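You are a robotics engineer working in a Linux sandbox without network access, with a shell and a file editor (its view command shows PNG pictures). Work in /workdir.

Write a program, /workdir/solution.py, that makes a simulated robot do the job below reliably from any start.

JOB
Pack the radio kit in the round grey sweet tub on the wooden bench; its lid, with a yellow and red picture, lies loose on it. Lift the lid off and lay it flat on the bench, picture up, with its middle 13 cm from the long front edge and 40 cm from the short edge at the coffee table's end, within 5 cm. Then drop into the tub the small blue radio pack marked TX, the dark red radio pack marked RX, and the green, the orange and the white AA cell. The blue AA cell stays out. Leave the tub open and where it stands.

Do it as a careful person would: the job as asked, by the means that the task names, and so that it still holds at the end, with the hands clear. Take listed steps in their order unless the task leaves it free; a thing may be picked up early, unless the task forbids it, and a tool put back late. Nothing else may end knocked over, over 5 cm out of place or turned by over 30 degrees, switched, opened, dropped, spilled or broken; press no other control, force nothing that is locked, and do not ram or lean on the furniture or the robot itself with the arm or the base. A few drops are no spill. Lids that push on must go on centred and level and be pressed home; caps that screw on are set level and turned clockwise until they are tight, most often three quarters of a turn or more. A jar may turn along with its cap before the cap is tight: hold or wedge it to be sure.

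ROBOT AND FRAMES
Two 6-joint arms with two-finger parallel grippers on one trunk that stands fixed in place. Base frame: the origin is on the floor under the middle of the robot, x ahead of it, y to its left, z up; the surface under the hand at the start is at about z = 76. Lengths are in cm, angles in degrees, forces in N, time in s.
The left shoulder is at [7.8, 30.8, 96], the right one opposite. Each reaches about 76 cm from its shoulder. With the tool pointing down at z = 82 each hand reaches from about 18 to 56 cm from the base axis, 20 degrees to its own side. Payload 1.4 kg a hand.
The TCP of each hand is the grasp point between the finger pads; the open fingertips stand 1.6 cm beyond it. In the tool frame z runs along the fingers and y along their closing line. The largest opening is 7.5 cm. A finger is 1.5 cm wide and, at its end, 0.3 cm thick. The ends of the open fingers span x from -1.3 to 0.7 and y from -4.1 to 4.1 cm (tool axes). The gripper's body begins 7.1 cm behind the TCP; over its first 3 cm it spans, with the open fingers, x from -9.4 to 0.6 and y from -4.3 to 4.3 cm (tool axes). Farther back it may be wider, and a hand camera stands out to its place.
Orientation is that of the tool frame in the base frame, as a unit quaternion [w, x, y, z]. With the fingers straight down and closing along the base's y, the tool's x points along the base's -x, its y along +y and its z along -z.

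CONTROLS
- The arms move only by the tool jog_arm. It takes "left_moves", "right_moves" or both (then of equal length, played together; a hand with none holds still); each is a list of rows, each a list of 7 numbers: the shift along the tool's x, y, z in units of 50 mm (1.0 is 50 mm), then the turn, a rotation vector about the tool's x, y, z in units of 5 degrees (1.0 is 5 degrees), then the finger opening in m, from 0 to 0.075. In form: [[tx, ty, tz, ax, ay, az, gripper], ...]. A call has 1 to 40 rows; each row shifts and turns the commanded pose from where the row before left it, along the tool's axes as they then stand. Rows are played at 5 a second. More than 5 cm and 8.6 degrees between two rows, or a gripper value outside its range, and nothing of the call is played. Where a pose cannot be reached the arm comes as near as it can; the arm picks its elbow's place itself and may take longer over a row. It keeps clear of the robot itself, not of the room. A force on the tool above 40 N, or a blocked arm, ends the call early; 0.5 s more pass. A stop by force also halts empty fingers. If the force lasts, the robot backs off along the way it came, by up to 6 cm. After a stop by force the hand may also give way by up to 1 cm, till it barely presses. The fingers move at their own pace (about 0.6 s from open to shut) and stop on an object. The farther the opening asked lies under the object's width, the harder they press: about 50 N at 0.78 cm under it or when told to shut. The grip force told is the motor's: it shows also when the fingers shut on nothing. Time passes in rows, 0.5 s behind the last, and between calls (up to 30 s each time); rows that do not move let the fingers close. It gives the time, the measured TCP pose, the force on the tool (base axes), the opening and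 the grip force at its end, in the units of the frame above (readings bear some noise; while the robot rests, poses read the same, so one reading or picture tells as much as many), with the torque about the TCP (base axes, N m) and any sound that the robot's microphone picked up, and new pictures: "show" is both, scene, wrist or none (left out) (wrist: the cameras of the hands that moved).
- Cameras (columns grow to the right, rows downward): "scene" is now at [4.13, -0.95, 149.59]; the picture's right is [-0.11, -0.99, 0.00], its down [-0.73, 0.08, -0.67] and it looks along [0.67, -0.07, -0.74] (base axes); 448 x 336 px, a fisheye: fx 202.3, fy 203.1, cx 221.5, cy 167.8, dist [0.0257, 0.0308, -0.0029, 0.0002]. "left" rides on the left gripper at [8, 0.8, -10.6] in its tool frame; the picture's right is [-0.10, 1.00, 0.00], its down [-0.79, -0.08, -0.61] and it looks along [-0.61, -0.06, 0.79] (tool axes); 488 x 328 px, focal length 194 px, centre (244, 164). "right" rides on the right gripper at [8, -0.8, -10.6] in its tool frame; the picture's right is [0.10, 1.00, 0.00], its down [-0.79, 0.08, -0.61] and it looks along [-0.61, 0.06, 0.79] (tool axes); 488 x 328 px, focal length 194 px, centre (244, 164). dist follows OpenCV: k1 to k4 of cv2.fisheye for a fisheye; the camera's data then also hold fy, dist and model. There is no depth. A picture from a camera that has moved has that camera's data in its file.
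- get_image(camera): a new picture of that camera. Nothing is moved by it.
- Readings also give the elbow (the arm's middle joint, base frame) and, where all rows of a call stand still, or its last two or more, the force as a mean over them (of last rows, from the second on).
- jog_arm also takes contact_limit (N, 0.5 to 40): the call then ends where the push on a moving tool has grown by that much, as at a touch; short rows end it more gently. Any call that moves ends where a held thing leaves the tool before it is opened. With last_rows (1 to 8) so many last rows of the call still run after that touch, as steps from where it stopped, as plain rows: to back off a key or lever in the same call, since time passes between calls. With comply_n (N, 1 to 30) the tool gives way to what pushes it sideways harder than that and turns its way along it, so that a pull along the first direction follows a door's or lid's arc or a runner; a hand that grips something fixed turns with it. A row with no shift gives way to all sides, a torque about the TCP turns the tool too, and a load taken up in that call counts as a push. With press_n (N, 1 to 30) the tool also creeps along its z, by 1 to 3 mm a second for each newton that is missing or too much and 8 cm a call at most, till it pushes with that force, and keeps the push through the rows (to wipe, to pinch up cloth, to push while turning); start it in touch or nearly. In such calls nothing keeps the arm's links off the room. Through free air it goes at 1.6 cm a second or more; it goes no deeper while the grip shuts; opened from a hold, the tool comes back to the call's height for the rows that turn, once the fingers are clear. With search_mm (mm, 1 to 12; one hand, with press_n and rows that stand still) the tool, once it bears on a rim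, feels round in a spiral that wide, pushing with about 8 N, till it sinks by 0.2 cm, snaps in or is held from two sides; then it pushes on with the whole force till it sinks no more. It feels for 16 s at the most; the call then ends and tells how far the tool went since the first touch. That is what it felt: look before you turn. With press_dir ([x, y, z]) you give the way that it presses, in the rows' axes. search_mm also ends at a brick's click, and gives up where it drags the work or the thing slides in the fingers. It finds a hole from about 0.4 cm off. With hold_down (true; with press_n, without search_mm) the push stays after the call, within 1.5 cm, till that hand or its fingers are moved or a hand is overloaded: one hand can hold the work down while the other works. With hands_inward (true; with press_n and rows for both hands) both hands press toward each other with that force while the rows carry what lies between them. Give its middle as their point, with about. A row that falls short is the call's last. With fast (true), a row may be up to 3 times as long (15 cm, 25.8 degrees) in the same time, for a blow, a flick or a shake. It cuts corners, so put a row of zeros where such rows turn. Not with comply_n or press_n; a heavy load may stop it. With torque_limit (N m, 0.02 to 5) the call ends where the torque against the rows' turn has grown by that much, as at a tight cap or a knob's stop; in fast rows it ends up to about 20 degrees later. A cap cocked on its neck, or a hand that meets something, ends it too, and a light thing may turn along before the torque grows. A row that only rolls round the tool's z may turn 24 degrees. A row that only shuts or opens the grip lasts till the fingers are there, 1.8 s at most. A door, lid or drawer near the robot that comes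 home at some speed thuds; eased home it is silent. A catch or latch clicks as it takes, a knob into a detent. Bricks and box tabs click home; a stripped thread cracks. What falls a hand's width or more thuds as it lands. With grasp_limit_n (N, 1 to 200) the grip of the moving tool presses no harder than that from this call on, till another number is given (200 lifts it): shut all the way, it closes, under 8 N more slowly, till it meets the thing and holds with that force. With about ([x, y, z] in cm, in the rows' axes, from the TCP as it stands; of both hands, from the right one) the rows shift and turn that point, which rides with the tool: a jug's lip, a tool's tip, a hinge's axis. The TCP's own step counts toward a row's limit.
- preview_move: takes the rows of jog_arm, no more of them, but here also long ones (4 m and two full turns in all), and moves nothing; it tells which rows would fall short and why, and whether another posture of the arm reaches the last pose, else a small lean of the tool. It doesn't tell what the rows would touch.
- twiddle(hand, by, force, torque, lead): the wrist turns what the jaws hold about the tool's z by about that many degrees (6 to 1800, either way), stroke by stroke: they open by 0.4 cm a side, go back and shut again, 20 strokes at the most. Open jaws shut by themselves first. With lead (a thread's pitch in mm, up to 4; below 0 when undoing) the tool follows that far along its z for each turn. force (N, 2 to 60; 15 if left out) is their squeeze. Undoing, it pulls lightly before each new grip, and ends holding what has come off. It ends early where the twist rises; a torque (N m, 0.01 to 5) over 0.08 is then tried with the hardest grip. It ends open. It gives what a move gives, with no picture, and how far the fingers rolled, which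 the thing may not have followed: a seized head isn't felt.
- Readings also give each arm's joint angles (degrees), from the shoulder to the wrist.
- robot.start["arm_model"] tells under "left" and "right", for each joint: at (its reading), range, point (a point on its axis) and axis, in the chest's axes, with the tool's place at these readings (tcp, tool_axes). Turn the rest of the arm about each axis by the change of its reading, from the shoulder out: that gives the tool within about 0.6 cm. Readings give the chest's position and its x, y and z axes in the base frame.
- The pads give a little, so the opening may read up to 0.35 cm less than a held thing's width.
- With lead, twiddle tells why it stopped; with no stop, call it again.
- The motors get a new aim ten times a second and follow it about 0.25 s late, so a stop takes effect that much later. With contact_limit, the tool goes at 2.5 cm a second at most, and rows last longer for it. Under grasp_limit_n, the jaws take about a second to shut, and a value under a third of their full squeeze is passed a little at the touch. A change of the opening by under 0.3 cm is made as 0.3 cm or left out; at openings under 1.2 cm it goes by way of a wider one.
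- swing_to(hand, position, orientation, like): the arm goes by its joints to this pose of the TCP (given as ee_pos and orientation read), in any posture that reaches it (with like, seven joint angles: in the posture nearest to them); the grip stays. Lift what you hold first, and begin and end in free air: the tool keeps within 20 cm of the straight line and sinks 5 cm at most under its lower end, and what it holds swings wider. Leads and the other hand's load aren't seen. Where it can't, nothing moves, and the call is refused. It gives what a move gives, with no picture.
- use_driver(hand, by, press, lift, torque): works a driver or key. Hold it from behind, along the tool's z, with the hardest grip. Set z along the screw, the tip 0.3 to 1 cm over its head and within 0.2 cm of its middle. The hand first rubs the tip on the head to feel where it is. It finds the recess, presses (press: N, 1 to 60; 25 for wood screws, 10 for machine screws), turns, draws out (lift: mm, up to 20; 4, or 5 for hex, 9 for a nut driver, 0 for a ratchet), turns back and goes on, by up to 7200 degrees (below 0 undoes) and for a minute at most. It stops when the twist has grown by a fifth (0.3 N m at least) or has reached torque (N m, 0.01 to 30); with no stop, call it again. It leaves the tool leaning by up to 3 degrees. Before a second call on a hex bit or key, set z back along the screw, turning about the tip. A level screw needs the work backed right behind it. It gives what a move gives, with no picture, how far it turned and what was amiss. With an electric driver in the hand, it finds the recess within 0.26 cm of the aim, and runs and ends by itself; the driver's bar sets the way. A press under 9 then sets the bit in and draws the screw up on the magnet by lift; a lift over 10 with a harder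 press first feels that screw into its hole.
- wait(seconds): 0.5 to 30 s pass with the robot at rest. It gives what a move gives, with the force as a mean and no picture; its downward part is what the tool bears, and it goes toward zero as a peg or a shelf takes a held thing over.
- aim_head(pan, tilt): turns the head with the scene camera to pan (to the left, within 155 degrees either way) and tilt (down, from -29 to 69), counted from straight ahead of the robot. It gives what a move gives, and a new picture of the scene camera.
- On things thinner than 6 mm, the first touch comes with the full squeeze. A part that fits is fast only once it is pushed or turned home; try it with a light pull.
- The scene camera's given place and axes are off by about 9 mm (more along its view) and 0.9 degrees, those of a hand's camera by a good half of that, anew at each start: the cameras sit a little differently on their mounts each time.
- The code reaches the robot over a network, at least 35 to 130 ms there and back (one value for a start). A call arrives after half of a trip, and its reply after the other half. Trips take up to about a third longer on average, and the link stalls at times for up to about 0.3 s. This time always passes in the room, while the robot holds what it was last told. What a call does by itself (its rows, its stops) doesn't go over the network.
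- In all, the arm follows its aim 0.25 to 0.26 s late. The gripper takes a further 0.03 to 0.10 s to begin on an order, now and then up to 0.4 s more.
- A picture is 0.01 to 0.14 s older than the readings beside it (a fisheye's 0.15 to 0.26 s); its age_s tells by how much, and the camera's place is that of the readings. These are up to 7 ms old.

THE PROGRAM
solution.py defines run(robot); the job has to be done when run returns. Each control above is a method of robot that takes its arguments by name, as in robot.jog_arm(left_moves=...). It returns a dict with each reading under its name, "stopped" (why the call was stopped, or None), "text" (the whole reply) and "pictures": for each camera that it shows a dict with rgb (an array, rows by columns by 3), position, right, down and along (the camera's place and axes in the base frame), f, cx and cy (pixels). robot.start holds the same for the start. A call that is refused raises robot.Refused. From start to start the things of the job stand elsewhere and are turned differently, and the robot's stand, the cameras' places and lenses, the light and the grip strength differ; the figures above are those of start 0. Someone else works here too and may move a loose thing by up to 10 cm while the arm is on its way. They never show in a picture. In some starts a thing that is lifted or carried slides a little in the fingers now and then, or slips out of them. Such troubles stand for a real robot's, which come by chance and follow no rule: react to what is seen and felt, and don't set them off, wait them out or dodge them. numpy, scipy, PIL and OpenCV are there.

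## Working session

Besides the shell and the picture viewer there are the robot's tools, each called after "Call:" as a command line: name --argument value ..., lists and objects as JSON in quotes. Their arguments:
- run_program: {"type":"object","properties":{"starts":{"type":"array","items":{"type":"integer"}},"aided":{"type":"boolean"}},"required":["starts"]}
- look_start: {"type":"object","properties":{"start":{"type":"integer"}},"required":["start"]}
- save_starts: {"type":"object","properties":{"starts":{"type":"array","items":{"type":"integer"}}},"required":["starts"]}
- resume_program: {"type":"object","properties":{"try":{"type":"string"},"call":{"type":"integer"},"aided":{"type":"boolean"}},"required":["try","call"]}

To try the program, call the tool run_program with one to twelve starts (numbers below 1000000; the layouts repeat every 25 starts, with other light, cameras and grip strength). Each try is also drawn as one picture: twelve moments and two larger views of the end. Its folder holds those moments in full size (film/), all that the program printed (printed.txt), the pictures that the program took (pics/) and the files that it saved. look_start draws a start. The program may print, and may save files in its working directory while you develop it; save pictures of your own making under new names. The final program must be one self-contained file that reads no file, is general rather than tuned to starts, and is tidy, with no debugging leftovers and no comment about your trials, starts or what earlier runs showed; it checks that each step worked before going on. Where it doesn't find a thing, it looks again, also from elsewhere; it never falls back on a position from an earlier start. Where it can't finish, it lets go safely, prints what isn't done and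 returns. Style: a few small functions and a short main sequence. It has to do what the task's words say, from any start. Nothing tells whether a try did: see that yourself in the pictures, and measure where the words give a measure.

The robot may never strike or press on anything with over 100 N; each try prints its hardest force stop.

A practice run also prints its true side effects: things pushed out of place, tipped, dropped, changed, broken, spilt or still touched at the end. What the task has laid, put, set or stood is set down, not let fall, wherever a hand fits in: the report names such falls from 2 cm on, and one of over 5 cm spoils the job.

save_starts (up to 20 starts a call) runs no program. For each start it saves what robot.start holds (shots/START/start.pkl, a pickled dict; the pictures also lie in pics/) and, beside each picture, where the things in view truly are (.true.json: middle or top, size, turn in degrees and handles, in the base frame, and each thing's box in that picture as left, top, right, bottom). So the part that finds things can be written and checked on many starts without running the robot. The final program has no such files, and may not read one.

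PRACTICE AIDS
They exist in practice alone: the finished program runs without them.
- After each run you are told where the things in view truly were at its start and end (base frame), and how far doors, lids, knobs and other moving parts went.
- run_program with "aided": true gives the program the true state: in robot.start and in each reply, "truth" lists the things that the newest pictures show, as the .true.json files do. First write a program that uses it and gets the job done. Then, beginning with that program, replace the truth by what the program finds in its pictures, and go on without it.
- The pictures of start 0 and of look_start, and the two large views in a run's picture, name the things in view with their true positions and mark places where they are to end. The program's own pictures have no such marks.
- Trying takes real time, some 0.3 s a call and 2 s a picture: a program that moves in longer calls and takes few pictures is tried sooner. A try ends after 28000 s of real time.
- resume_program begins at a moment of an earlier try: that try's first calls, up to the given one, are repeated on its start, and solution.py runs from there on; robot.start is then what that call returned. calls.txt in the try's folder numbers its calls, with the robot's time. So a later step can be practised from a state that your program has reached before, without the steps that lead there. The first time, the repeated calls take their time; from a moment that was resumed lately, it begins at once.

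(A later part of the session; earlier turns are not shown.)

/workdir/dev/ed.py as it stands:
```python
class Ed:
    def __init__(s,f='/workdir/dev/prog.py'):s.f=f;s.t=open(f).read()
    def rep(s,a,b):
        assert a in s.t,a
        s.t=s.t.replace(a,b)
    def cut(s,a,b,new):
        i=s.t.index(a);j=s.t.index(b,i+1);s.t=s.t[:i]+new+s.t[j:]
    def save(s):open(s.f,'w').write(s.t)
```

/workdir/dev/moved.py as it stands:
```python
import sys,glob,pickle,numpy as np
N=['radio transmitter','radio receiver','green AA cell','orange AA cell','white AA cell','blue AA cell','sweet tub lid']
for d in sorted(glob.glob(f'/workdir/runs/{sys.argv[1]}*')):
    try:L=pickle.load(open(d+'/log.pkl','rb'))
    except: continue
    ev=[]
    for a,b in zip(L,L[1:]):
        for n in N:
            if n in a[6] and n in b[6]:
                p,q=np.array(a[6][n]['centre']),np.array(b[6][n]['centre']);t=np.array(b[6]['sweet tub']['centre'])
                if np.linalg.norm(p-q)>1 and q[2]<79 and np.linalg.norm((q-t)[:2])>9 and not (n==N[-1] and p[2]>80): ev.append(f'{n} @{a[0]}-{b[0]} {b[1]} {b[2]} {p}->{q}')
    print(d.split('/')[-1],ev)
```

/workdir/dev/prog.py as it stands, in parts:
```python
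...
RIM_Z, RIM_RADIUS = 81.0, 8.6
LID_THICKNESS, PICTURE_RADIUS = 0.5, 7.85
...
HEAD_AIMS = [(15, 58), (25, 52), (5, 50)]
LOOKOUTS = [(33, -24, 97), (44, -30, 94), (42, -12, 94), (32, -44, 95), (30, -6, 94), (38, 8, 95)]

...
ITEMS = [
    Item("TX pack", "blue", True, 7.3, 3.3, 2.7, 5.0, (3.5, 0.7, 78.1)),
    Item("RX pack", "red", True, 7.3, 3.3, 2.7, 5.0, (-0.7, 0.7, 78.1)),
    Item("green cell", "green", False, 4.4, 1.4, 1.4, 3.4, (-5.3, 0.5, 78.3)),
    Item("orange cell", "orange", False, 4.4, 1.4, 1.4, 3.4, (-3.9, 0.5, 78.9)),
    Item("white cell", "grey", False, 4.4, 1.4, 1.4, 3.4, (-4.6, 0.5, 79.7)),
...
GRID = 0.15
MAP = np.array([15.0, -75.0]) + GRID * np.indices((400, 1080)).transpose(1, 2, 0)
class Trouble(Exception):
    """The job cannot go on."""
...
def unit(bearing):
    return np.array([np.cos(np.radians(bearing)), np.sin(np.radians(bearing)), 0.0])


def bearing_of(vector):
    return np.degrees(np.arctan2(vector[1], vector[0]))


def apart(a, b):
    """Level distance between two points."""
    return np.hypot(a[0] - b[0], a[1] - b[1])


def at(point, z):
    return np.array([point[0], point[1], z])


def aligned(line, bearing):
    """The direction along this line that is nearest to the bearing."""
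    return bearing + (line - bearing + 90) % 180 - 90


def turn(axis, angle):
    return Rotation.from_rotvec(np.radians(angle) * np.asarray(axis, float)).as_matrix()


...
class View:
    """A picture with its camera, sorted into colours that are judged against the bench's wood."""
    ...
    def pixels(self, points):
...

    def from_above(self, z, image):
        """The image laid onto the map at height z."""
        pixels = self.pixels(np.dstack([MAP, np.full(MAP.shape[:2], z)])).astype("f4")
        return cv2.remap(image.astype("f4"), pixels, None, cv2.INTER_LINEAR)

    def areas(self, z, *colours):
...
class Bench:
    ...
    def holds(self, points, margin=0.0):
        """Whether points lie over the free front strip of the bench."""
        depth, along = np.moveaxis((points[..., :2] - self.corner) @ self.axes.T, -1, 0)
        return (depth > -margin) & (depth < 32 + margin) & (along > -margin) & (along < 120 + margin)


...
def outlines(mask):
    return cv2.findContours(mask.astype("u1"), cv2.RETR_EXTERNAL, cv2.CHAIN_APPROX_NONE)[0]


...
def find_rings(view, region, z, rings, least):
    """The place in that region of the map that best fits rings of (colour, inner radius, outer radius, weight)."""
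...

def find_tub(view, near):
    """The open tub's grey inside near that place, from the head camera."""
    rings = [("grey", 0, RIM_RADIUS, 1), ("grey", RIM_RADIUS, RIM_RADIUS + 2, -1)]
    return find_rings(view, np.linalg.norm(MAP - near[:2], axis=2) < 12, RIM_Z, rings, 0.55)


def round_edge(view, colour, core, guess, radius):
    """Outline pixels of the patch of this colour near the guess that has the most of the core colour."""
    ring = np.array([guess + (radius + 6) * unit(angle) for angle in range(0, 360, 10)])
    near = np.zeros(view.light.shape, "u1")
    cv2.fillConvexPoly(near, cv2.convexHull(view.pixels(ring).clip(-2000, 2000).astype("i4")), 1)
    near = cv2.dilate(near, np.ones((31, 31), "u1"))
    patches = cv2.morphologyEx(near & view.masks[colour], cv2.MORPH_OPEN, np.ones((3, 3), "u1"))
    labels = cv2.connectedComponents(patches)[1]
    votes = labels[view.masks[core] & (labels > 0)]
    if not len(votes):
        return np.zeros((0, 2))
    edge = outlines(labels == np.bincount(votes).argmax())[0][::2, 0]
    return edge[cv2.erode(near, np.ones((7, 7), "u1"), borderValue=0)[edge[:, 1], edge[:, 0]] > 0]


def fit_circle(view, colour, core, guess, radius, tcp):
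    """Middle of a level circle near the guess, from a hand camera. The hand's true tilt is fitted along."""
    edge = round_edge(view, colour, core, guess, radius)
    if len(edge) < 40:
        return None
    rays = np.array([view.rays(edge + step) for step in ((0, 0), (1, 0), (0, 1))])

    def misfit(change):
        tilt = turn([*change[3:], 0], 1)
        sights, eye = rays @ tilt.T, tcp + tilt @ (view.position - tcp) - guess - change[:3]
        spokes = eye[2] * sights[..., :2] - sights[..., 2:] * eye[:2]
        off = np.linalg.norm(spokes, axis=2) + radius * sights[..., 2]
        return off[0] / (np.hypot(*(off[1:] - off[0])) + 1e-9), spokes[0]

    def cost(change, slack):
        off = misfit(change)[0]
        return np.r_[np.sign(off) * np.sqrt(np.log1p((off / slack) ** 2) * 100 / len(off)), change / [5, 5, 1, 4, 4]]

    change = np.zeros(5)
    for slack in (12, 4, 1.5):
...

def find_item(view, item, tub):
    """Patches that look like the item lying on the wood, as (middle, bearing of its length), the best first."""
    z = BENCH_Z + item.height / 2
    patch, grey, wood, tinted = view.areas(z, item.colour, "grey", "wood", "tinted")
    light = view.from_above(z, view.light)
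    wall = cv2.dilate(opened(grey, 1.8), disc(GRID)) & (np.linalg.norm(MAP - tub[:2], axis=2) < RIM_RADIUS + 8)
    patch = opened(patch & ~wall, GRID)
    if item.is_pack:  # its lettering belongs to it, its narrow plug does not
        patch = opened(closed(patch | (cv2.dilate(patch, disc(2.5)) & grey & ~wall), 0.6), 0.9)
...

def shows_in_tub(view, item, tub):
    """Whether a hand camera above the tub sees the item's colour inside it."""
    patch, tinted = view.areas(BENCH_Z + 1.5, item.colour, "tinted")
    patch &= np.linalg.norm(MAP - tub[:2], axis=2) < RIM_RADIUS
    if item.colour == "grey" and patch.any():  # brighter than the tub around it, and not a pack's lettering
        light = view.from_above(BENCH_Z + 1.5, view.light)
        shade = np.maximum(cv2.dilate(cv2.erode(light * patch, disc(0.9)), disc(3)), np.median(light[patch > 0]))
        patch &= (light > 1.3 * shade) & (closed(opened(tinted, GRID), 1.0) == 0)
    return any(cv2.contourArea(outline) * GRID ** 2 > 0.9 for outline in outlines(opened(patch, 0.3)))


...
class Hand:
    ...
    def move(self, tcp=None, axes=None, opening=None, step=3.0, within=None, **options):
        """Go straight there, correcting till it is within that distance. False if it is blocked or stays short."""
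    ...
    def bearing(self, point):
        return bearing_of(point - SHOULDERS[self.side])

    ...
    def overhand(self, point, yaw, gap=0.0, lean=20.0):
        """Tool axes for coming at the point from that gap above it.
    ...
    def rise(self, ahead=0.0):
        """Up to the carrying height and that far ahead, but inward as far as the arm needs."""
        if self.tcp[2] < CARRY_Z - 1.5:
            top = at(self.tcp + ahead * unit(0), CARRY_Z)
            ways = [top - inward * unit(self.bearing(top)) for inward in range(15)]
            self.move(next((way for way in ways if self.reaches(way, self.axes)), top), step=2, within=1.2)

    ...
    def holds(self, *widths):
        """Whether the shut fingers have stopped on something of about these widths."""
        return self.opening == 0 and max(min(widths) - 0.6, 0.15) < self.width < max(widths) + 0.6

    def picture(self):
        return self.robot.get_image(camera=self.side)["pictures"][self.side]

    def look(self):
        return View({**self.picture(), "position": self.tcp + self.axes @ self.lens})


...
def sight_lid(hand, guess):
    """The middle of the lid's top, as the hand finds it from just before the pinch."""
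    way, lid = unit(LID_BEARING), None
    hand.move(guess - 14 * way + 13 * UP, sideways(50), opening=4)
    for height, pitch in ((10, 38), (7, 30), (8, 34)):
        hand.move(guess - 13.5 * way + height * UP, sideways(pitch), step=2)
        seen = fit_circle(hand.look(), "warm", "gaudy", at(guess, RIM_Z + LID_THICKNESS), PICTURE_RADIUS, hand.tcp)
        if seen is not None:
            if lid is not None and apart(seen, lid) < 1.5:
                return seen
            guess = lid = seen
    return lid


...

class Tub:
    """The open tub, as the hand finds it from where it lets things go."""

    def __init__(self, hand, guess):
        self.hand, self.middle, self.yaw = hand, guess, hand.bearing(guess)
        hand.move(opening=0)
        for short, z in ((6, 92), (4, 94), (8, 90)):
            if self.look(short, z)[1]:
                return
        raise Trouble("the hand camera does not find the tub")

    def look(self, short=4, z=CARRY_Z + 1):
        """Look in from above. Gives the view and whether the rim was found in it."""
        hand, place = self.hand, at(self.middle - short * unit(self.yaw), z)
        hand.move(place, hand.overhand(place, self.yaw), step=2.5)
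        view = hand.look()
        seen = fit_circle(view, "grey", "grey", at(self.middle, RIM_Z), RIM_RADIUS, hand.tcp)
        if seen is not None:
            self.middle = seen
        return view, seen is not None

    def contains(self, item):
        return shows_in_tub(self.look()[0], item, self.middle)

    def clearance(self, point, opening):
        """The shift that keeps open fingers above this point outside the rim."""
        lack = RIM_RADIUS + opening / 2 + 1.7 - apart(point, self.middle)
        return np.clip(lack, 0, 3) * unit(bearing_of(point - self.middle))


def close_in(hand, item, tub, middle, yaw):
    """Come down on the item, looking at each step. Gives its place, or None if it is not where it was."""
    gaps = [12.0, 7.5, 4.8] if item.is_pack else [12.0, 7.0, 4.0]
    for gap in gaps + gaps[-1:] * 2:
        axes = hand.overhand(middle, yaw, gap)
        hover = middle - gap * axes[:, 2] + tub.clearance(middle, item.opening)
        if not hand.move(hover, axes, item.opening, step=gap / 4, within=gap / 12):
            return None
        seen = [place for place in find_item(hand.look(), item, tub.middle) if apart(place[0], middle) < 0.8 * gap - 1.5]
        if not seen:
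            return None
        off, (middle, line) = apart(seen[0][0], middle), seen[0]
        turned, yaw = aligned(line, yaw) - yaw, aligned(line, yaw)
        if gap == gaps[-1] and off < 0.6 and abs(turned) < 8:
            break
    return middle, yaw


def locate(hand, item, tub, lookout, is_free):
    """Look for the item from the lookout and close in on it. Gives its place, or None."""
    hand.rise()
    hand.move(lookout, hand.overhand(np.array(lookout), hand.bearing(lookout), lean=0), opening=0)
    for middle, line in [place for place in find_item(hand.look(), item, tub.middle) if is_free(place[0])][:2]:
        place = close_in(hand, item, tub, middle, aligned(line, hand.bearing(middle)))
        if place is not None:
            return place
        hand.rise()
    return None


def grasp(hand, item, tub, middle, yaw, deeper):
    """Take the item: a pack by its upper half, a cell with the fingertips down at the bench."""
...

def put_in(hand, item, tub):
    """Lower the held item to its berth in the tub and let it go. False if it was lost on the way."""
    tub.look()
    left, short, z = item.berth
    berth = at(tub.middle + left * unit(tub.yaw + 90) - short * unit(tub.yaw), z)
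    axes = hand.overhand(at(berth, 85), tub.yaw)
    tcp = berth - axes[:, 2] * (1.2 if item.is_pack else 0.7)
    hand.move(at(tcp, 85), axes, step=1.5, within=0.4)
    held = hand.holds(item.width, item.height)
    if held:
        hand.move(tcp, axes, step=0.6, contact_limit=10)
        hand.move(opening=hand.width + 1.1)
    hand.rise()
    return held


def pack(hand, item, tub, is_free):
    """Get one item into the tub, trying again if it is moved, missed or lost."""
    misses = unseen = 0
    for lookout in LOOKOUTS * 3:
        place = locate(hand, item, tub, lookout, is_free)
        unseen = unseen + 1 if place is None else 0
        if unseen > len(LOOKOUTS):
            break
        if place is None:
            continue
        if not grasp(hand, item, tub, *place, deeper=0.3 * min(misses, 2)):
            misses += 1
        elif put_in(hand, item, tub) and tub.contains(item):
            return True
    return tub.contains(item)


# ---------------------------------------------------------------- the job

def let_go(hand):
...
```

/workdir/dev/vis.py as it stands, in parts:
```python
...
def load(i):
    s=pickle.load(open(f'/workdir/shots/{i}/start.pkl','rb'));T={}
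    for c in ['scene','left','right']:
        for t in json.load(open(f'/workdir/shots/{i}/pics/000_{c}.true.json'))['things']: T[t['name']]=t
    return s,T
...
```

View /tmp/m2.png

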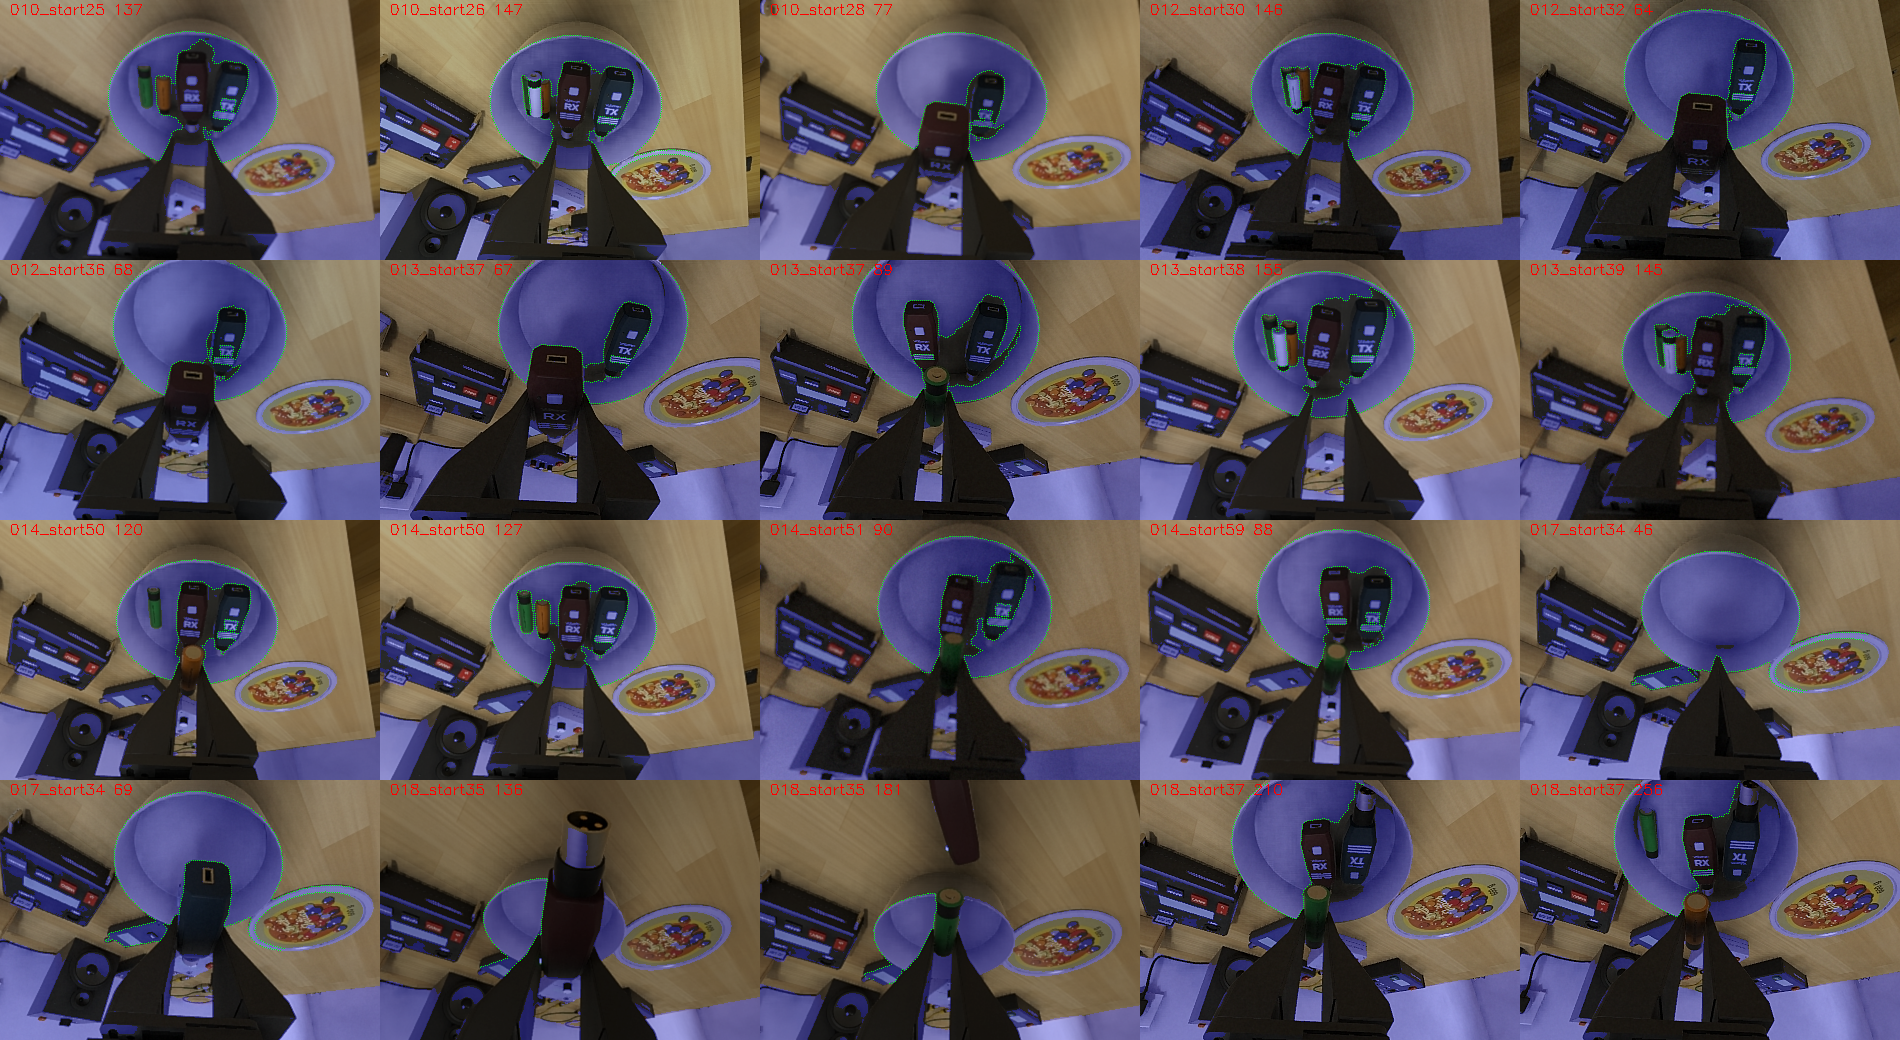

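```bash
cd /workdir/dev; cp prog.py prog_v2.py; python - <<'EOF'
from ed import Ed
e=Ed()
e.cut('def find_tub(view, near):','def find_item(','''def find_tub(view, near):
    """The open tub near that place: a grey wall with wood around it and none inside."""
    rings = [("wood", 0, RIM_RADIUS - 0.5, -1), ("grey", RIM_RADIUS - 2, RIM_RADIUS, 1),
             ("wood", RIM_RADIUS, RIM_RADIUS + 1.5, 1)]
    return find_rings(view, np.linalg.norm(MAP - near[:2], axis=2) < 14, RIM_Z, rings, 0.8)


def circle_mask(view, middle, radius):
    """The pixels within a level circle."""
    ring = view.pixels(np.array([middle + radius * unit(angle) for angle in range(0, 360, 10)]))
    return cv2.fillConvexPoly(np.zeros(view.light.shape, "u1"), cv2.convexHull(ring.clip(-2000, 2000).astype("i4")), 1)


def fit_circle(view, edge, guess, radius, tcp):
    """Middle of a level circle near the guess through a hand camera's edge pixels. The hand's tilt is fitted along."""
    if len(edge) < 40:
        return None
    rays = np.array([view.rays(edge + step) for step in ((0, 0), (1, 0), (0, 1))])

    def misfit(change):
        tilt = turn([*change[3:], 0], 1)
        sights, eye = rays @ tilt.T, tcp + tilt @ (view.position - tcp) - guess - change[:3]
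        spokes = eye[2] * sights[..., :2] - sights[..., 2:] * eye[:2]
        off = np.linalg.norm(spokes, axis=2) + radius * sights[..., 2]
        return off[0] / (np.hypot(*(off[1:] - off[0])) + 1e-9), spokes[0]

    def cost(change, slack):
        off = misfit(change)[0]
        return np.r_[np.sign(off) * np.sqrt(np.log1p((off / slack) ** 2) * 100 / len(off)), change / [5, 5, 1, 4, 4]]

    change = np.zeros(5)
    for slack in (12, 4, 1.5):
        change = least_squares(cost, change, args=(slack,)).x
    off, spokes = misfit(change)
    close = abs(off) < 2
    sectors = len(set(bearing_of(spokes[close].T) // 10))
    good = sectors >= 18 and close.sum() > (off > 2).sum() and abs(change[2]) < 3 and np.hypot(*change[3:]) < 12
    return guess + change[:3] if good else None


def fit_lid(view, guess, tcp):
    """The middle of the lid's top from a hand camera, by the outline of its picture."""
    near = cv2.dilate(circle_mask(view, guess, PICTURE_RADIUS + 6), np.ones((31, 31), "u1"))
    patches = cv2.morphologyEx(near & view.masks["warm"], cv2.MORPH_OPEN, np.ones((3, 3), "u1"))
    labels = cv2.connectedComponents(patches)[1]
    votes = labels[view.masks["gaudy"] & (labels > 0)]
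    if not len(votes):
        return None
    edge = outlines(labels == np.bincount(votes).argmax())[0][::2, 0]
    uncut = cv2.erode(near, np.ones((7, 7), "u1"), borderValue=0)[edge[:, 1], edge[:, 0]] > 0
    return fit_circle(view, edge[uncut], guess, PICTURE_RADIUS, tcp)


def fit_rim(view, near, tcp):
    """The middle of the tub's rim from a hand camera, by where its grey inside meets the wood."""
    guess = find_tub(view, near)
    if guess is None:
        return None
    grey, wood = (cv2.morphologyEx(view.masks[colour].astype("u1"), cv2.MORPH_OPEN, np.ones((3, 3), "u1"))
                  for colour in ("grey", "wood"))
    border = (grey > cv2.erode(grey, None)) & (cv2.dilate(wood, np.ones((7, 7), "u1")) > 0)
    band = circle_mask(view, guess, RIM_RADIUS + 1.5) > circle_mask(view, guess, RIM_RADIUS - 1.5)
    return fit_circle(view, np.argwhere(border & band)[::2, ::-1], guess, RIM_RADIUS, tcp)


''')
e.rep('fit_circle(hand.look(), "warm", "gaudy", at(guess, RIM_Z + LID_THICKNESS), PICTURE_RADIUS, hand.tcp)','fit_lid(hand.look(), at(guess, RIM_Z + LID_THICKNESS), hand.tcp)')
e.save()
EOF
cat > t18.py <<'EOF'
import sys,pickle,time
import prog,prog_v2
from prog import *
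from collections import Counter
from multiprocessing import Pool
S=pickle.load(open('tubviews2.pkl','rb'))
def f(i):
    s=S[i];t=at(np.array(s['T']['sweet tub']['centre']),RIM_Z);v=View(s['pic'])
    g=np.random.default_rng(i);near=t+g.uniform(0,10)*unit(g.uniform(0,360))
    old=prog_v2.fit_circle(v,'grey','grey',t,RIM_RADIUS,s['tcp'])
    return fit_rim(v,near,s['tcp']),find_tub(v,near),t,old
with Pool(2) as p:R=p.map(f,range(len(S)))
C=Counter();bad=[]
for i,(s,(m,g,t,o)) in enumerate(zip(S,R)):
    C[s['held'][:9],'fit',m is not None]+=1;C[s['held'][:9],'find',g is not None]+=1
    if m is None:bad.append(i)
for k in sorted(C):
    if not k[2]:print(k,C[k])
e=np.array([m-t for m,g,t,o in R if m is not None]);print('fit err',e.mean(0),e.std(0),abs(e).max(0))
e=np.array([m-o for m,g,t,o in R if m is not None and o is not None]);print('vs old',e.mean(0),e.std(0),abs(e).max(0))
e=np.array([g-t for m,g,t,o in R if g is not None]);print('find err',e.mean(0),e.std(0),abs(e).max(0))
print([(S[i]['run'],S[i]['n']) for i in bad]);pickle.dump(bad,open('/tmp/bad.pkl','wb'))
EOF
time python t18.py
```

```text
('radio rec', 'fit', False) 1
fit err [-0.03126043  0.08295468  0.20748858] [0.23698378 0.69516606 0.35357174] [0.6755343  1.47371312 0.87645395]
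vs old [-0.00121245  0.01222271 -0.02452727] [0.11685379 0.14189868 0.2073456 ] [1.64625157 1.47310762 2.51995622]
find err [-0.28103837  0.24345372  0.        ] [0.39173378 0.88569139 0.        ] [1.65 2.35 0.  ]
[('018_start35', 136)]
real	1m49.376s
user	2m50.247s
sys	0m28.925s
```

```bash
cd /workdir/dev; python - <<'EOF'
import pickle
S=pickle.load(open('tubviews2.pkl','rb'))
for k in ['radio transmitter','radio receiver','sweet tub','green AA cell']:print(S[0]['T'][k])
print([k for k in S[0]['T'] if 'button' in k]); 
for k in S[0]['T']:
    if 'power' in k or 'TX' in k or 'RX' in k: print(S[0]['T'][k])
EOF
for r in 010 012 013 014 015; do python moved.py $r; done | grep -v '\[\]$' | cut -c1-330
cat > t20.py <<'EOF'
import sys,glob,pickle
from prog import *
np.set_printoptions(precision=1,suppress=True,linewidth=200)
N={'TX pack':'radio transmitter','RX pack':'radio receiver'}
out=[]
for d in sorted(glob.glob('../runs/01[2345678]*')):
    try:L=pickle.load(open(d+'/log.pkl','rb'))
    except:continue
    for n,fn,cur,pic,tcp,axes,T in L:
        if fn in('close_in','locate') and cur in N:out.append(dict(run=d.split('/')[-1],n=n,fn=fn,cur=cur,pic=pic,tcp=tcp,axes=axes,t=T[N[cur]],tub=np.array(T['sweet tub']['centre'])))
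pickle.dump(out,open('packviews.pkl','wb'));print(len(out))
EOF
python t20.py
```

```text
{'name': 'radio transmitter', 'centre': [31.5, -12.0, 77.3], 'size': [3.3, 2.7, 9.4], 'yaw': -90.0, 'tilt': 90, 'foot_top_z': [76.0, 78.7]}
{'name': 'radio receiver', 'centre': [43.5, -12.0, 77.3], 'size': [3.3, 2.7, 9.4], 'yaw': -90.0, 'tilt': 90, 'foot_top_z': [76.0, 78.7]}
{'name': 'sweet tub', 'centre': [42.9, 5.8, 78.5], 'size': [17.6, 17.2, 5.0], 'yaw': -89.0, 'tilt': 0, 'foot_top_z': [76.0, 81.0]}
{'name': 'green AA cell', 'centre': [32.1, -17.9, 76.7], 'size': [1.4, 5.0, 1.4], 'yaw': 62.0, 'tilt': 0, 'foot_top_z': [76.0, 77.3]}
['radio transmitter power button', 'copy button', 'cable test button', 'erase button', 'cell test button', 'stop button', 'record button', 'level meter power button']
{'name': 'radio transmitter power button', 'centre': [28.4, -12.0, 78.7], 'handles': [[28.4, -12.0, 78.9]], 'moves': 'slides', 'axis': [0.0, 0.0, -1.0], 'now': -0.0, 'shut_open': [0.0, 0.2]}
{'name': 'backup drive power switch', 'centre': [59.6, -14.2, 80.0], 'handles': [[60.1, -14.3, 80.3]], 'moves': 'turns', 'axis': [0.19, 0.98, 0.0], 'pivot': [59.6, -14.2, 79.6], 'now': -12.0, 'shut_open': [-12.0, 12.0]}
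{'name': 'recorder power switch', 'centre': [58.3, 0.6, 80.6], 'handles': [[58.8, 0.7, 80.9]], 'moves': 'turns', 'axis': [-0.14, 0.99, 0.0], 'pivot': [58.4, 0.6, 80.2], 'now': -12.0, 'shut_open': [-12.0, 12.0]}
{'name': 'level meter power button', 'centre': [61.1, 12.8, 79.1], 'handles': [[61.1, 12.8, 79.2]], 'moves': 'slides', 'axis': [0.0, 0.0, -1.0], 'now': -0.0, 'shut_open': [0.0, 0.2]}
{'name': 'tone generator power switch', 'centre': [58.4, 26.7, 80.4], 'handles': [[59.0, 26.8, 80.7]], 'moves': 'turns', 'axis': [-0.22, 0.97, 0.0], 'pivot': [58.5, 26.7, 80.0], 'now': -12.0, 'shut_open': [-12.0, 12.0]}
010_start25 ['green AA cell @89-91 close_in green cell [ 32.1 -17.9  76.7]->[ 35.9 -21.3  76.7]']
010_start28 ['radio receiver @57-60 close_in RX pack [ 48.5 -17.   77.3]->[ 53.7 -10.5  77.3]']
012_start30 ['radio receiver @56-58 close_in RX pack [ 43.5 -12.   77.3]->[ 43.1 -17.4  77.3]']
013_start38 ['green AA cell @81-83 close_in green cell [ 37.5 -23.5  76.7]->[ 37.9 -16.7  76.7]']
014_start52 ['orange AA cell @110-117 locate orange cell [ 51.2 -31.1  76.7]->[ 48.7 -31.3  76.7]']
014_start54 ['white AA cell @126-128 close_in white cell [ 51.2 -34.9  76.7]->[ 43.7 -32.1  76.7]']
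014_start55 ['orange AA cell @102-104 close_in orange cell [ 45.1 -32.8  76.7]->[ 40.5 -39.3  76.7]']
014_start57 ['radio receiver @61-67 locate RX pack [ 43.5 -12.   77.3]->[ 43.7 -10.3  77.6]']
466
```

```bash
cd /workdir/dev; cat > t21.py <<'EOF'
import sys,pickle
from prog import *
from multiprocessing import Pool
np.set_printoptions(precision=1,suppress=True,linewidth=200)
S=pickle.load(open('packviews.pkl','rb'));I={i.name:i for i in ITEMS}
def f(k):
    s=S[k];v=View(s['pic']);it=I[s['cur']];t=np.array(s['t']['centre'])
    c=[p for p in find_item(v,it,s['tub']) if apart(p[0],t)<6]
    if not c:return None
    m,line=c[0];b=aligned(line,bearing_of(v.position-m));back=unit(b)
    d=np.arange(0,12,.1);px=v.pixels(m+d[:,None]*back).round().astype(int)
    ok=(px[:,1]>=0)&(px[:,1]<328)&(px[:,0]>=0)&(px[:,0]<488);px=px[ok]
    w=v.masks['wood'][px[:,1],px[:,0]];ww=np.convolve(w,np.ones(5),'valid')>=5
    ext=d[ok][ww.argmax()] if ww.any() else 99
    plug=unit(s['t']['yaw']+90)
    return s['run'],s['n'],s['fn'],round(ext,1),round(float(plug@back),1),round(abs(b-bearing_of(v.position-m))),round(float((t-m)@back),1),round(v.position[2]),s['t']['foot_top_z'][1]
with Pool(2) as p:R=[r for r in p.map(f,range(len(S))) if r]
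pickle.dump(R,open('/tmp/R.pkl','wb'))
for r in R:
    if r[4]>0 or r[3]>5.2:print(*r)
for fn in('locate','close_in'):
    e=np.array([r[3] for r in R if r[4]<0 and r[2]==fn]);print(fn,len(e),np.percentile(e,[0,5,50,95,100]))
EOF
time python t21.py
```

```text
012_start30 34 locate 99 -1.0 72 -0.1 108 78.7
012_start32 33 locate 99 -1.0 73 -1.7 108 78.7
012_start35 33 locate 99 -1.0 55 -0.0 106 78.7
012_start35 39 close_in 5.5 -1.0 1 0.5 88 78.7
013_start38 37 locate 99 -1.0 53 -1.4 107 78.7
013_start41 35 locate 99 -1.0 69 -1.6 107 78.7
013_start42 34 locate 9.4 -1.0 70 -1.2 107 78.7
013_start44 35 locate 99 -1.0 74 -1.3 107 78.7
013_start7 34 locate 99 -1.0 69 -1.3 106 78.7
014_start43 34 locate 99 -1.0 70 -1.3 106 78.7
014_start50 37 locate 99 -1.0 69 -0.4 108 78.7
014_start50 43 close_in 5.4 -1.0 3 0.0 89 78.7
014_start51 37 locate 99 -1.0 72 -0.5 107 78.7
014_start54 40 close_in 5.3 -1.0 4 0.2 89 78.7
014_start55 35 locate 99 -1.0 71 0.4 107 78.7
014_start57 34 locate 99 -1.0 74 -1.8 108 78.7
014_start57 67 locate 3.7 1.0 57 -1.5 106 79.3
014_start57 69 close_in 3.8 1.0 2 -0.4 96 79.3
014_start57 71 close_in 3.8 1.0 2 -0.3 92 79.3
014_start57 73 close_in 4.8 1.0 1 -0.5 90 79.3
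014_start57 79 locate 3.6 0.7 25 -0.7 106 79.3
014_start57 81 close_in 3.9 0.7 3 -0.3 96 79.3
014_start57 84 close_in 4.9 0.7 1 -0.2 92 79.3
014_start57 86 close_in 4.7 0.7 2 -0.5 89 79.3
014_start57 94 locate 3.5 0.7 7 -0.8 105 79.3
014_start57 96 close_in 3.8 0.7 1 -0.3 96 79.3
014_start57 99 close_in 4.8 0.7 2 -0.4 92 79.3
014_start57 101 close_in 3.1 0.7 3 -0.9 90 79.3
014_start57 110 locate 3.8 0.7 32 -1.1 107 79.3
014_start57 112 close_in 3.9 0.7 0 -0.2 97 79.3
014_start57 114 close_in 3.6 0.7 1 -0.4 92 79.3
014_start57 117 close_in 4.7 0.7 4 -0.6 89 79.3
014_start57 124 locate 3.7 0.7 62 -1.4 106 79.3
014_start57 126 close_in 3.7 0.7 1 -0.4 96 79.3
014_start57 128 close_in 4.1 0.7 2 -0.3 92 79.3
014_start57 130 close_in 3.5 0.7 4 -0.5 89 79.3
014_start57 136 locate 3.7 0.6 29 -1.0 106 79.3
014_start57 138 close_in 3.7 0.7 5 -0.5 96 79.3
014_start57 141 close_in 3.7 0.7 2 -0.4 92 79.3
014_start57 143 close_in 4.4 0.7 1 -0.9 90 79.3
014_start57 151 locate 3.6 0.7 1 -0.8 105 79.3
014_start57 153 close_in 4.7 0.7 2 -0.3 96 79.3
014_start57 156 close_in 4.8 0.7 3 -0.4 92 79.3
014_start57 158 close_in 3.2 0.7 5 -0.8 89 79.3
014_start57 167 locate 3.7 0.6 33 -1.1 108 79.3
014_start57 169 close_in 3.5 0.7 3 -0.6 97 79.3
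014_start57 171 close_in 4.3 0.7 1 -0.2 92 79.3
014_start57 173 close_in 4.7 0.6 1 -0.4 89 79.3
014_start57 179 locate 3.7 0.7 61 -1.4 106 79.3
014_start57 181 close_in 4.9 0.7 0 -0.3 96 79.3
014_start57 183 close_in 4.1 0.7 2 -0.2 92 79.3
014_start57 185 close_in 3.6 0.7 4 -0.5 89 79.3
014_start57 191 locate 3.9 0.7 35 -1.0 106 79.3
014_start57 193 close_in 3.7 0.7 3 -0.4 96 79.3
014_start57 195 close_in 4.8 0.7 1 -0.3 92 79.3
014_start57 197 close_in 4.7 0.6 1 -0.5 89 79.3
014_start57 205 locate 3.6 0.7 1 -0.9 105 79.3
014_start57 207 close_in 4.9 0.7 3 -0.2 96 79.3
014_start57 210 close_in 3.8 0.7 4 -0.3 92 79.3
014_start57 212 close_in 3.6 0.7 3 -0.4 89 79.3
014_start60 34 locate 99 -1.0 52 -0.3 108 78.7
014_start60 40 close_in 5.3 -1.0 0 0.3 90 78.7
017_start31 39 close_in 5.9 -1.0 2 0.6 91 78.7
017_start31 48 close_in 5.3 -1.0 3 0.6 89 78.7
017_start31 98 locate 8.6 1.0 81 -1.8 102 79.7
017_start32 34 locate 99 -1.0 74 -1.7 108 78.7
017_start32 56 locate 5.2 0.9 82 -0.3 105 79.3
017_start34 53 locate 6.3 -0.8 63 1.5 105 79.3
017_start34 55 close_in 4.9 0.9 3 -0.0 96 79.3
017_start34 57 close_in 5.2 0.9 6 0.4 92 79.3
017_start34 59 close_in 5.2 0.9 8 0.4 89 79.3
018_start35 34 locate 99 -1.0 55 -0.0 106 78.7
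018_start35 40 close_in 5.3 -1.0 2 0.5 89 78.7
018_start35 53 close_in 5.3 -1.0 4 0.8 95 78.7
018_start35 57 close_in 5.5 -1.0 1 1.5 88 78.7
018_start35 105 locate 4.1 1.0 30 -0.4 104 78.7
018_start35 107 close_in 7.2 1.0 9 3.2 95 78.7
018_start35 109 close_in 6.9 1.0 7 3.8 91 78.7
018_start35 111 close_in 7.2 1.0 4 3.9 88 78.7
018_start35 119 locate 6.2 -0.8 29 2.3 104 79.3
018_start35 121 close_in 6.5 -0.7 10 4.5 94 79.3
018_start35 124 close_in 7.6 -0.8 7 4.9 90 79.3
018_start35 126 close_in 7.4 -0.7 16 4.7 88 79.3
018_start36 92 locate 4.7 1.0 39 2.0 105 78.7
018_start36 94 close_in 6.6 1.0 8 1.2 96 78.7
018_start36 96 close_in 5.6 1.0 0 1.1 92 78.7
018_start36 99 close_in 6.6 1.0 2 0.8 89 78.7
018_start37 54 locate 6.6 1.0 41 2.0 105 78.7
018_start37 64 locate 6.2 1.0 21 0.7 105 78.7
018_start37 66 close_in 5.9 1.0 1 1.2 95 78.7
018_start37 69 close_in 6.5 1.0 1 1.2 91 78.7
018_start37 71 close_in 6.5 1.0 1 1.1 89 78.7
locate 87 [ 3.2  3.5  3.8 99.  99. ]
close_in 256 [3.1 4.  4.6 5.2 7.6]
real	0m38.192s
user	0m55.320s
sys	0m11.073s
```

```bash
cd /workdir/dev; python - <<'EOF'
from ed import Ed
e=Ed()
e.rep('good = sectors >= 18','good = sectors >= 20')
e.rep('''    def from_above(self, z, image):
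        """The image laid onto the map at height z."""
        pixels = self.pixels(np.dstack([MAP, np.full(MAP.shape[:2], z)])).astype("f4")
        return cv2.remap(image.astype("f4"), pixels, None, cv2.INTER_LINEAR)
''','''    def sample(self, image, points):
        """The image's values at a grid of points."""
        return cv2.remap(image.astype("f4"), self.pixels(points).astype("f4"), None, cv2.INTER_LINEAR)

    def from_above(self, z, image):
        """The image laid onto the map at height z."""
        return self.sample(image, np.dstack([MAP, np.full(MAP.shape[:2], z)]))
''')
e.rep('''def shows_in_tub(''','''def pack_middle(view, middle, yaw):
    """A pack's middle from that of its coloured part: it lies nearer where the plug stands out toward the hand."""
    line = middle - np.arange(5.3, 8.3, GRID)[:, None] * unit(yaw)
    wood = cv2.erode(view.sample(view.masks["wood"], line[None]), np.ones((1, 4), "u1"), anchor=(0, 0)) > 0.5
    return middle - GRID * wood.argmax() * unit(yaw)


def shows_in_tub(''')
e.cut('class Tub:','    def clearance(','''class Tub:
    """The open tub, as the hand finds it from where it lets things go."""

    def __init__(self, hand, guess):
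        self.hand, self.middle, self.yaw = hand, guess, hand.bearing(guess)
        hand.move(opening=0)
        self.look()

    def look(self):
        """Look in from above and find the rim anew. Gives the view."""
        hand = self.hand
        for short, z in TUB_LOOKS:
            place = at(self.middle - short * unit(self.yaw), z)
            hand.move(place, hand.overhand(place, self.yaw), step=2.5)
            view = hand.look()
            seen = fit_rim(view, self.middle, hand.tcp)
            if seen is not None:
                shift, self.middle = apart(seen, self.middle), seen
                if shift < 3:
                    return view
        raise Trouble("the hand camera does not find the tub")

    def contains(self, item):
        return shows_in_tub(self.look(), item, self.middle)

''')
e.rep('''LOOKOUTS = [''','''TUB_LOOKS = [(4, 89), (3, 90), (0, 93), (7, 92), (2, 96)]  # how far short of the tub's middle, and how high
LOOKOUTS = [''')
e.cut('''        seen = [place for place in find_item(hand.look(), item, tub.middle) if apart''','def locate(','''        view = hand.look()
        seen = [place for place in find_item(view, item, tub.middle) if apart(place[0], middle) < 0.8 * gap - 1.5]
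        if not seen:
            return None
        off, (middle, line) = apart(seen[0][0], middle), seen[0]
        turned, yaw = aligned(line, yaw) - yaw, aligned(line, yaw)
        if gap == gaps[-1] and off < 0.6 and abs(turned) < 8:
            break
    return pack_middle(view, middle, yaw) if item.is_pack else middle, yaw


''')
e.cut('def put_in(','# ---------------------------------------------------------------- the job','''def put_in(hand, item, tub):
    """Lower the held item to its berth in the tub and let it go, unless it is lost on the way."""
    tub.look()
    left, short, z = item.berth
    berth = at(tub.middle + left * unit(tub.yaw + 90) - short * unit(tub.yaw), z)
    axes = hand.overhand(at(berth, 85), tub.yaw)
    tcp = berth - axes[:, 2] * (1.2 if item.is_pack else 0.7)
    hand.move(at(tcp, 85), axes, step=1.5, within=0.4)
    if hand.holds(item.width, item.height):
        hand.move(at(tcp, RIM_Z + 1), axes, step=0.6)
        hand.move(tcp, axes, step=0.6, contact_limit=12)
        hand.move(opening=hand.width + 1.1)
    hand.rise()


def pack(hand, item, tub, is_free):
    """Get one item into the tub, trying again if it is moved, missed or lost."""
    misses = unseen = 0
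    for lookout in LOOKOUTS * 3:
        place = locate(hand, item, tub, lookout, is_free)
        unseen = unseen + 1 if place is None else 0
        if unseen > len(LOOKOUTS):
            break
        if place is None:
            continue
        if not grasp(hand, item, tub, *place, deeper=0.3 * min(misses, 2)):
            misses += 1
            continue
        put_in(hand, item, tub)
        if tub.contains(item):
            return True
    return tub.contains(item)


''')
e.save()
EOF
cat > t22.py <<'EOF'
import sys,glob,json,pickle,os
import prog_v2
from prog import *
np.set_printoptions(precision=1,suppress=True,linewidth=200)
for d in sorted(glob.glob('../runs/01[2345678]*')):
    try:L=pickle.load(open(d+'/log.pkl','rb'))
    except:continue
    l=[l for l in L if l[1]=='look']
    if not l:continue
    t=at(np.array(l[0][6]['sweet tub']['centre']),81)
    f=sorted(glob.glob(d+'/pics/*_scene.png'))[-1];j=json.load(open(f[:-3]+'json'))
    if 'f' not in j: j=j.get('camera',j)
    j['rgb']=cv2.imread(f)[...,::-1];v=View(j)
    a,b=find_tub(v,t+[-2,-1,0]),prog_v2.find_tub(v,t+[-2,-1,0])
    print(d[-7:],None if a is None else (a-t)[:2],None if b is None else (b-t)[:2],end=' | ')
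EOF
python t22.py
```

```text
start29 [-0.2  1.7] [-0.2  1.7] | start30 [1.7 0.7] [1.7 0.7] | start31 [ 0.7 -0.4] [ 0.9 -0.4] | start32 [-0.4  0.5] [-0.4  0.5] | start33 [ 3.4 -0.8] [ 4.3 -0.9] | start34 [ 0.2 -0.3] [ 0.2 -0.3] | start35 [-0.6  0.1] [-0.6  0.1] | start36 [2.1 0.7] [2.1 0.7] | _start3 [ 0.4 -0.9] [ 0.4 -0.9] | start37 [ 0.7 -0.9] [ 0.7 -0.9] | start38 [0.4 0.8] [0.4 0.8] | start39 [1.8 0.5] [1.8 0.5] | start40 [-1.3  0.2] [-1.3  0.2] | start41 [-0.5 -0.9] [-0.5 -0.9] | start42 [ 1.2 -0. ] [ 1.2 -0. ] | start44 [0.3 0.4] [0.3 0.4] | _start7 [-0.9  0.4] [-0.9  0.4] | start43 [-0.2  0.3] [-0.2  0.3] | start50 [-0.6  0.1] [-0.6  0.1] | start51 [ 1.  -1.7] [ 1.  -1.7] | start52 [1.4 0.5] [1.4 0.5] | start53 [ 0.9 -1.1] [ 0.9 -1.1] | start54 [ 2.5 -0.2] [ 2.5 -0.2] | start55 [-0.3  1.2] [-0.3  1.2] | start56 [0.4 0.1] [0.4 0.1] | start57 [0.2 0.6] [0.2 0.6] | start58 [ 0.9 -0.5] [ 0.9 -0.5] | start59 [1.1 1.4] [1.1 1.4] | start60 [0. 1.] [0. 1.] | start31 [ 0.9 -0.3] [ 0.9 -0.3] | start32 [-0.2  0.6] [-0.2  0.6] | start33 [ 3.5 -0.8] [ 4.1 -0.8] | start34 [ 0.2 -0.2] [ 0.2 -0.2] | start35 [-0.6  0.1] [-0.6  0.1] | start36 [1.9 0.7] [1.9 0.7] | start37 [ 0.8 -0.9] [ 0.8 -0.9] | 
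```

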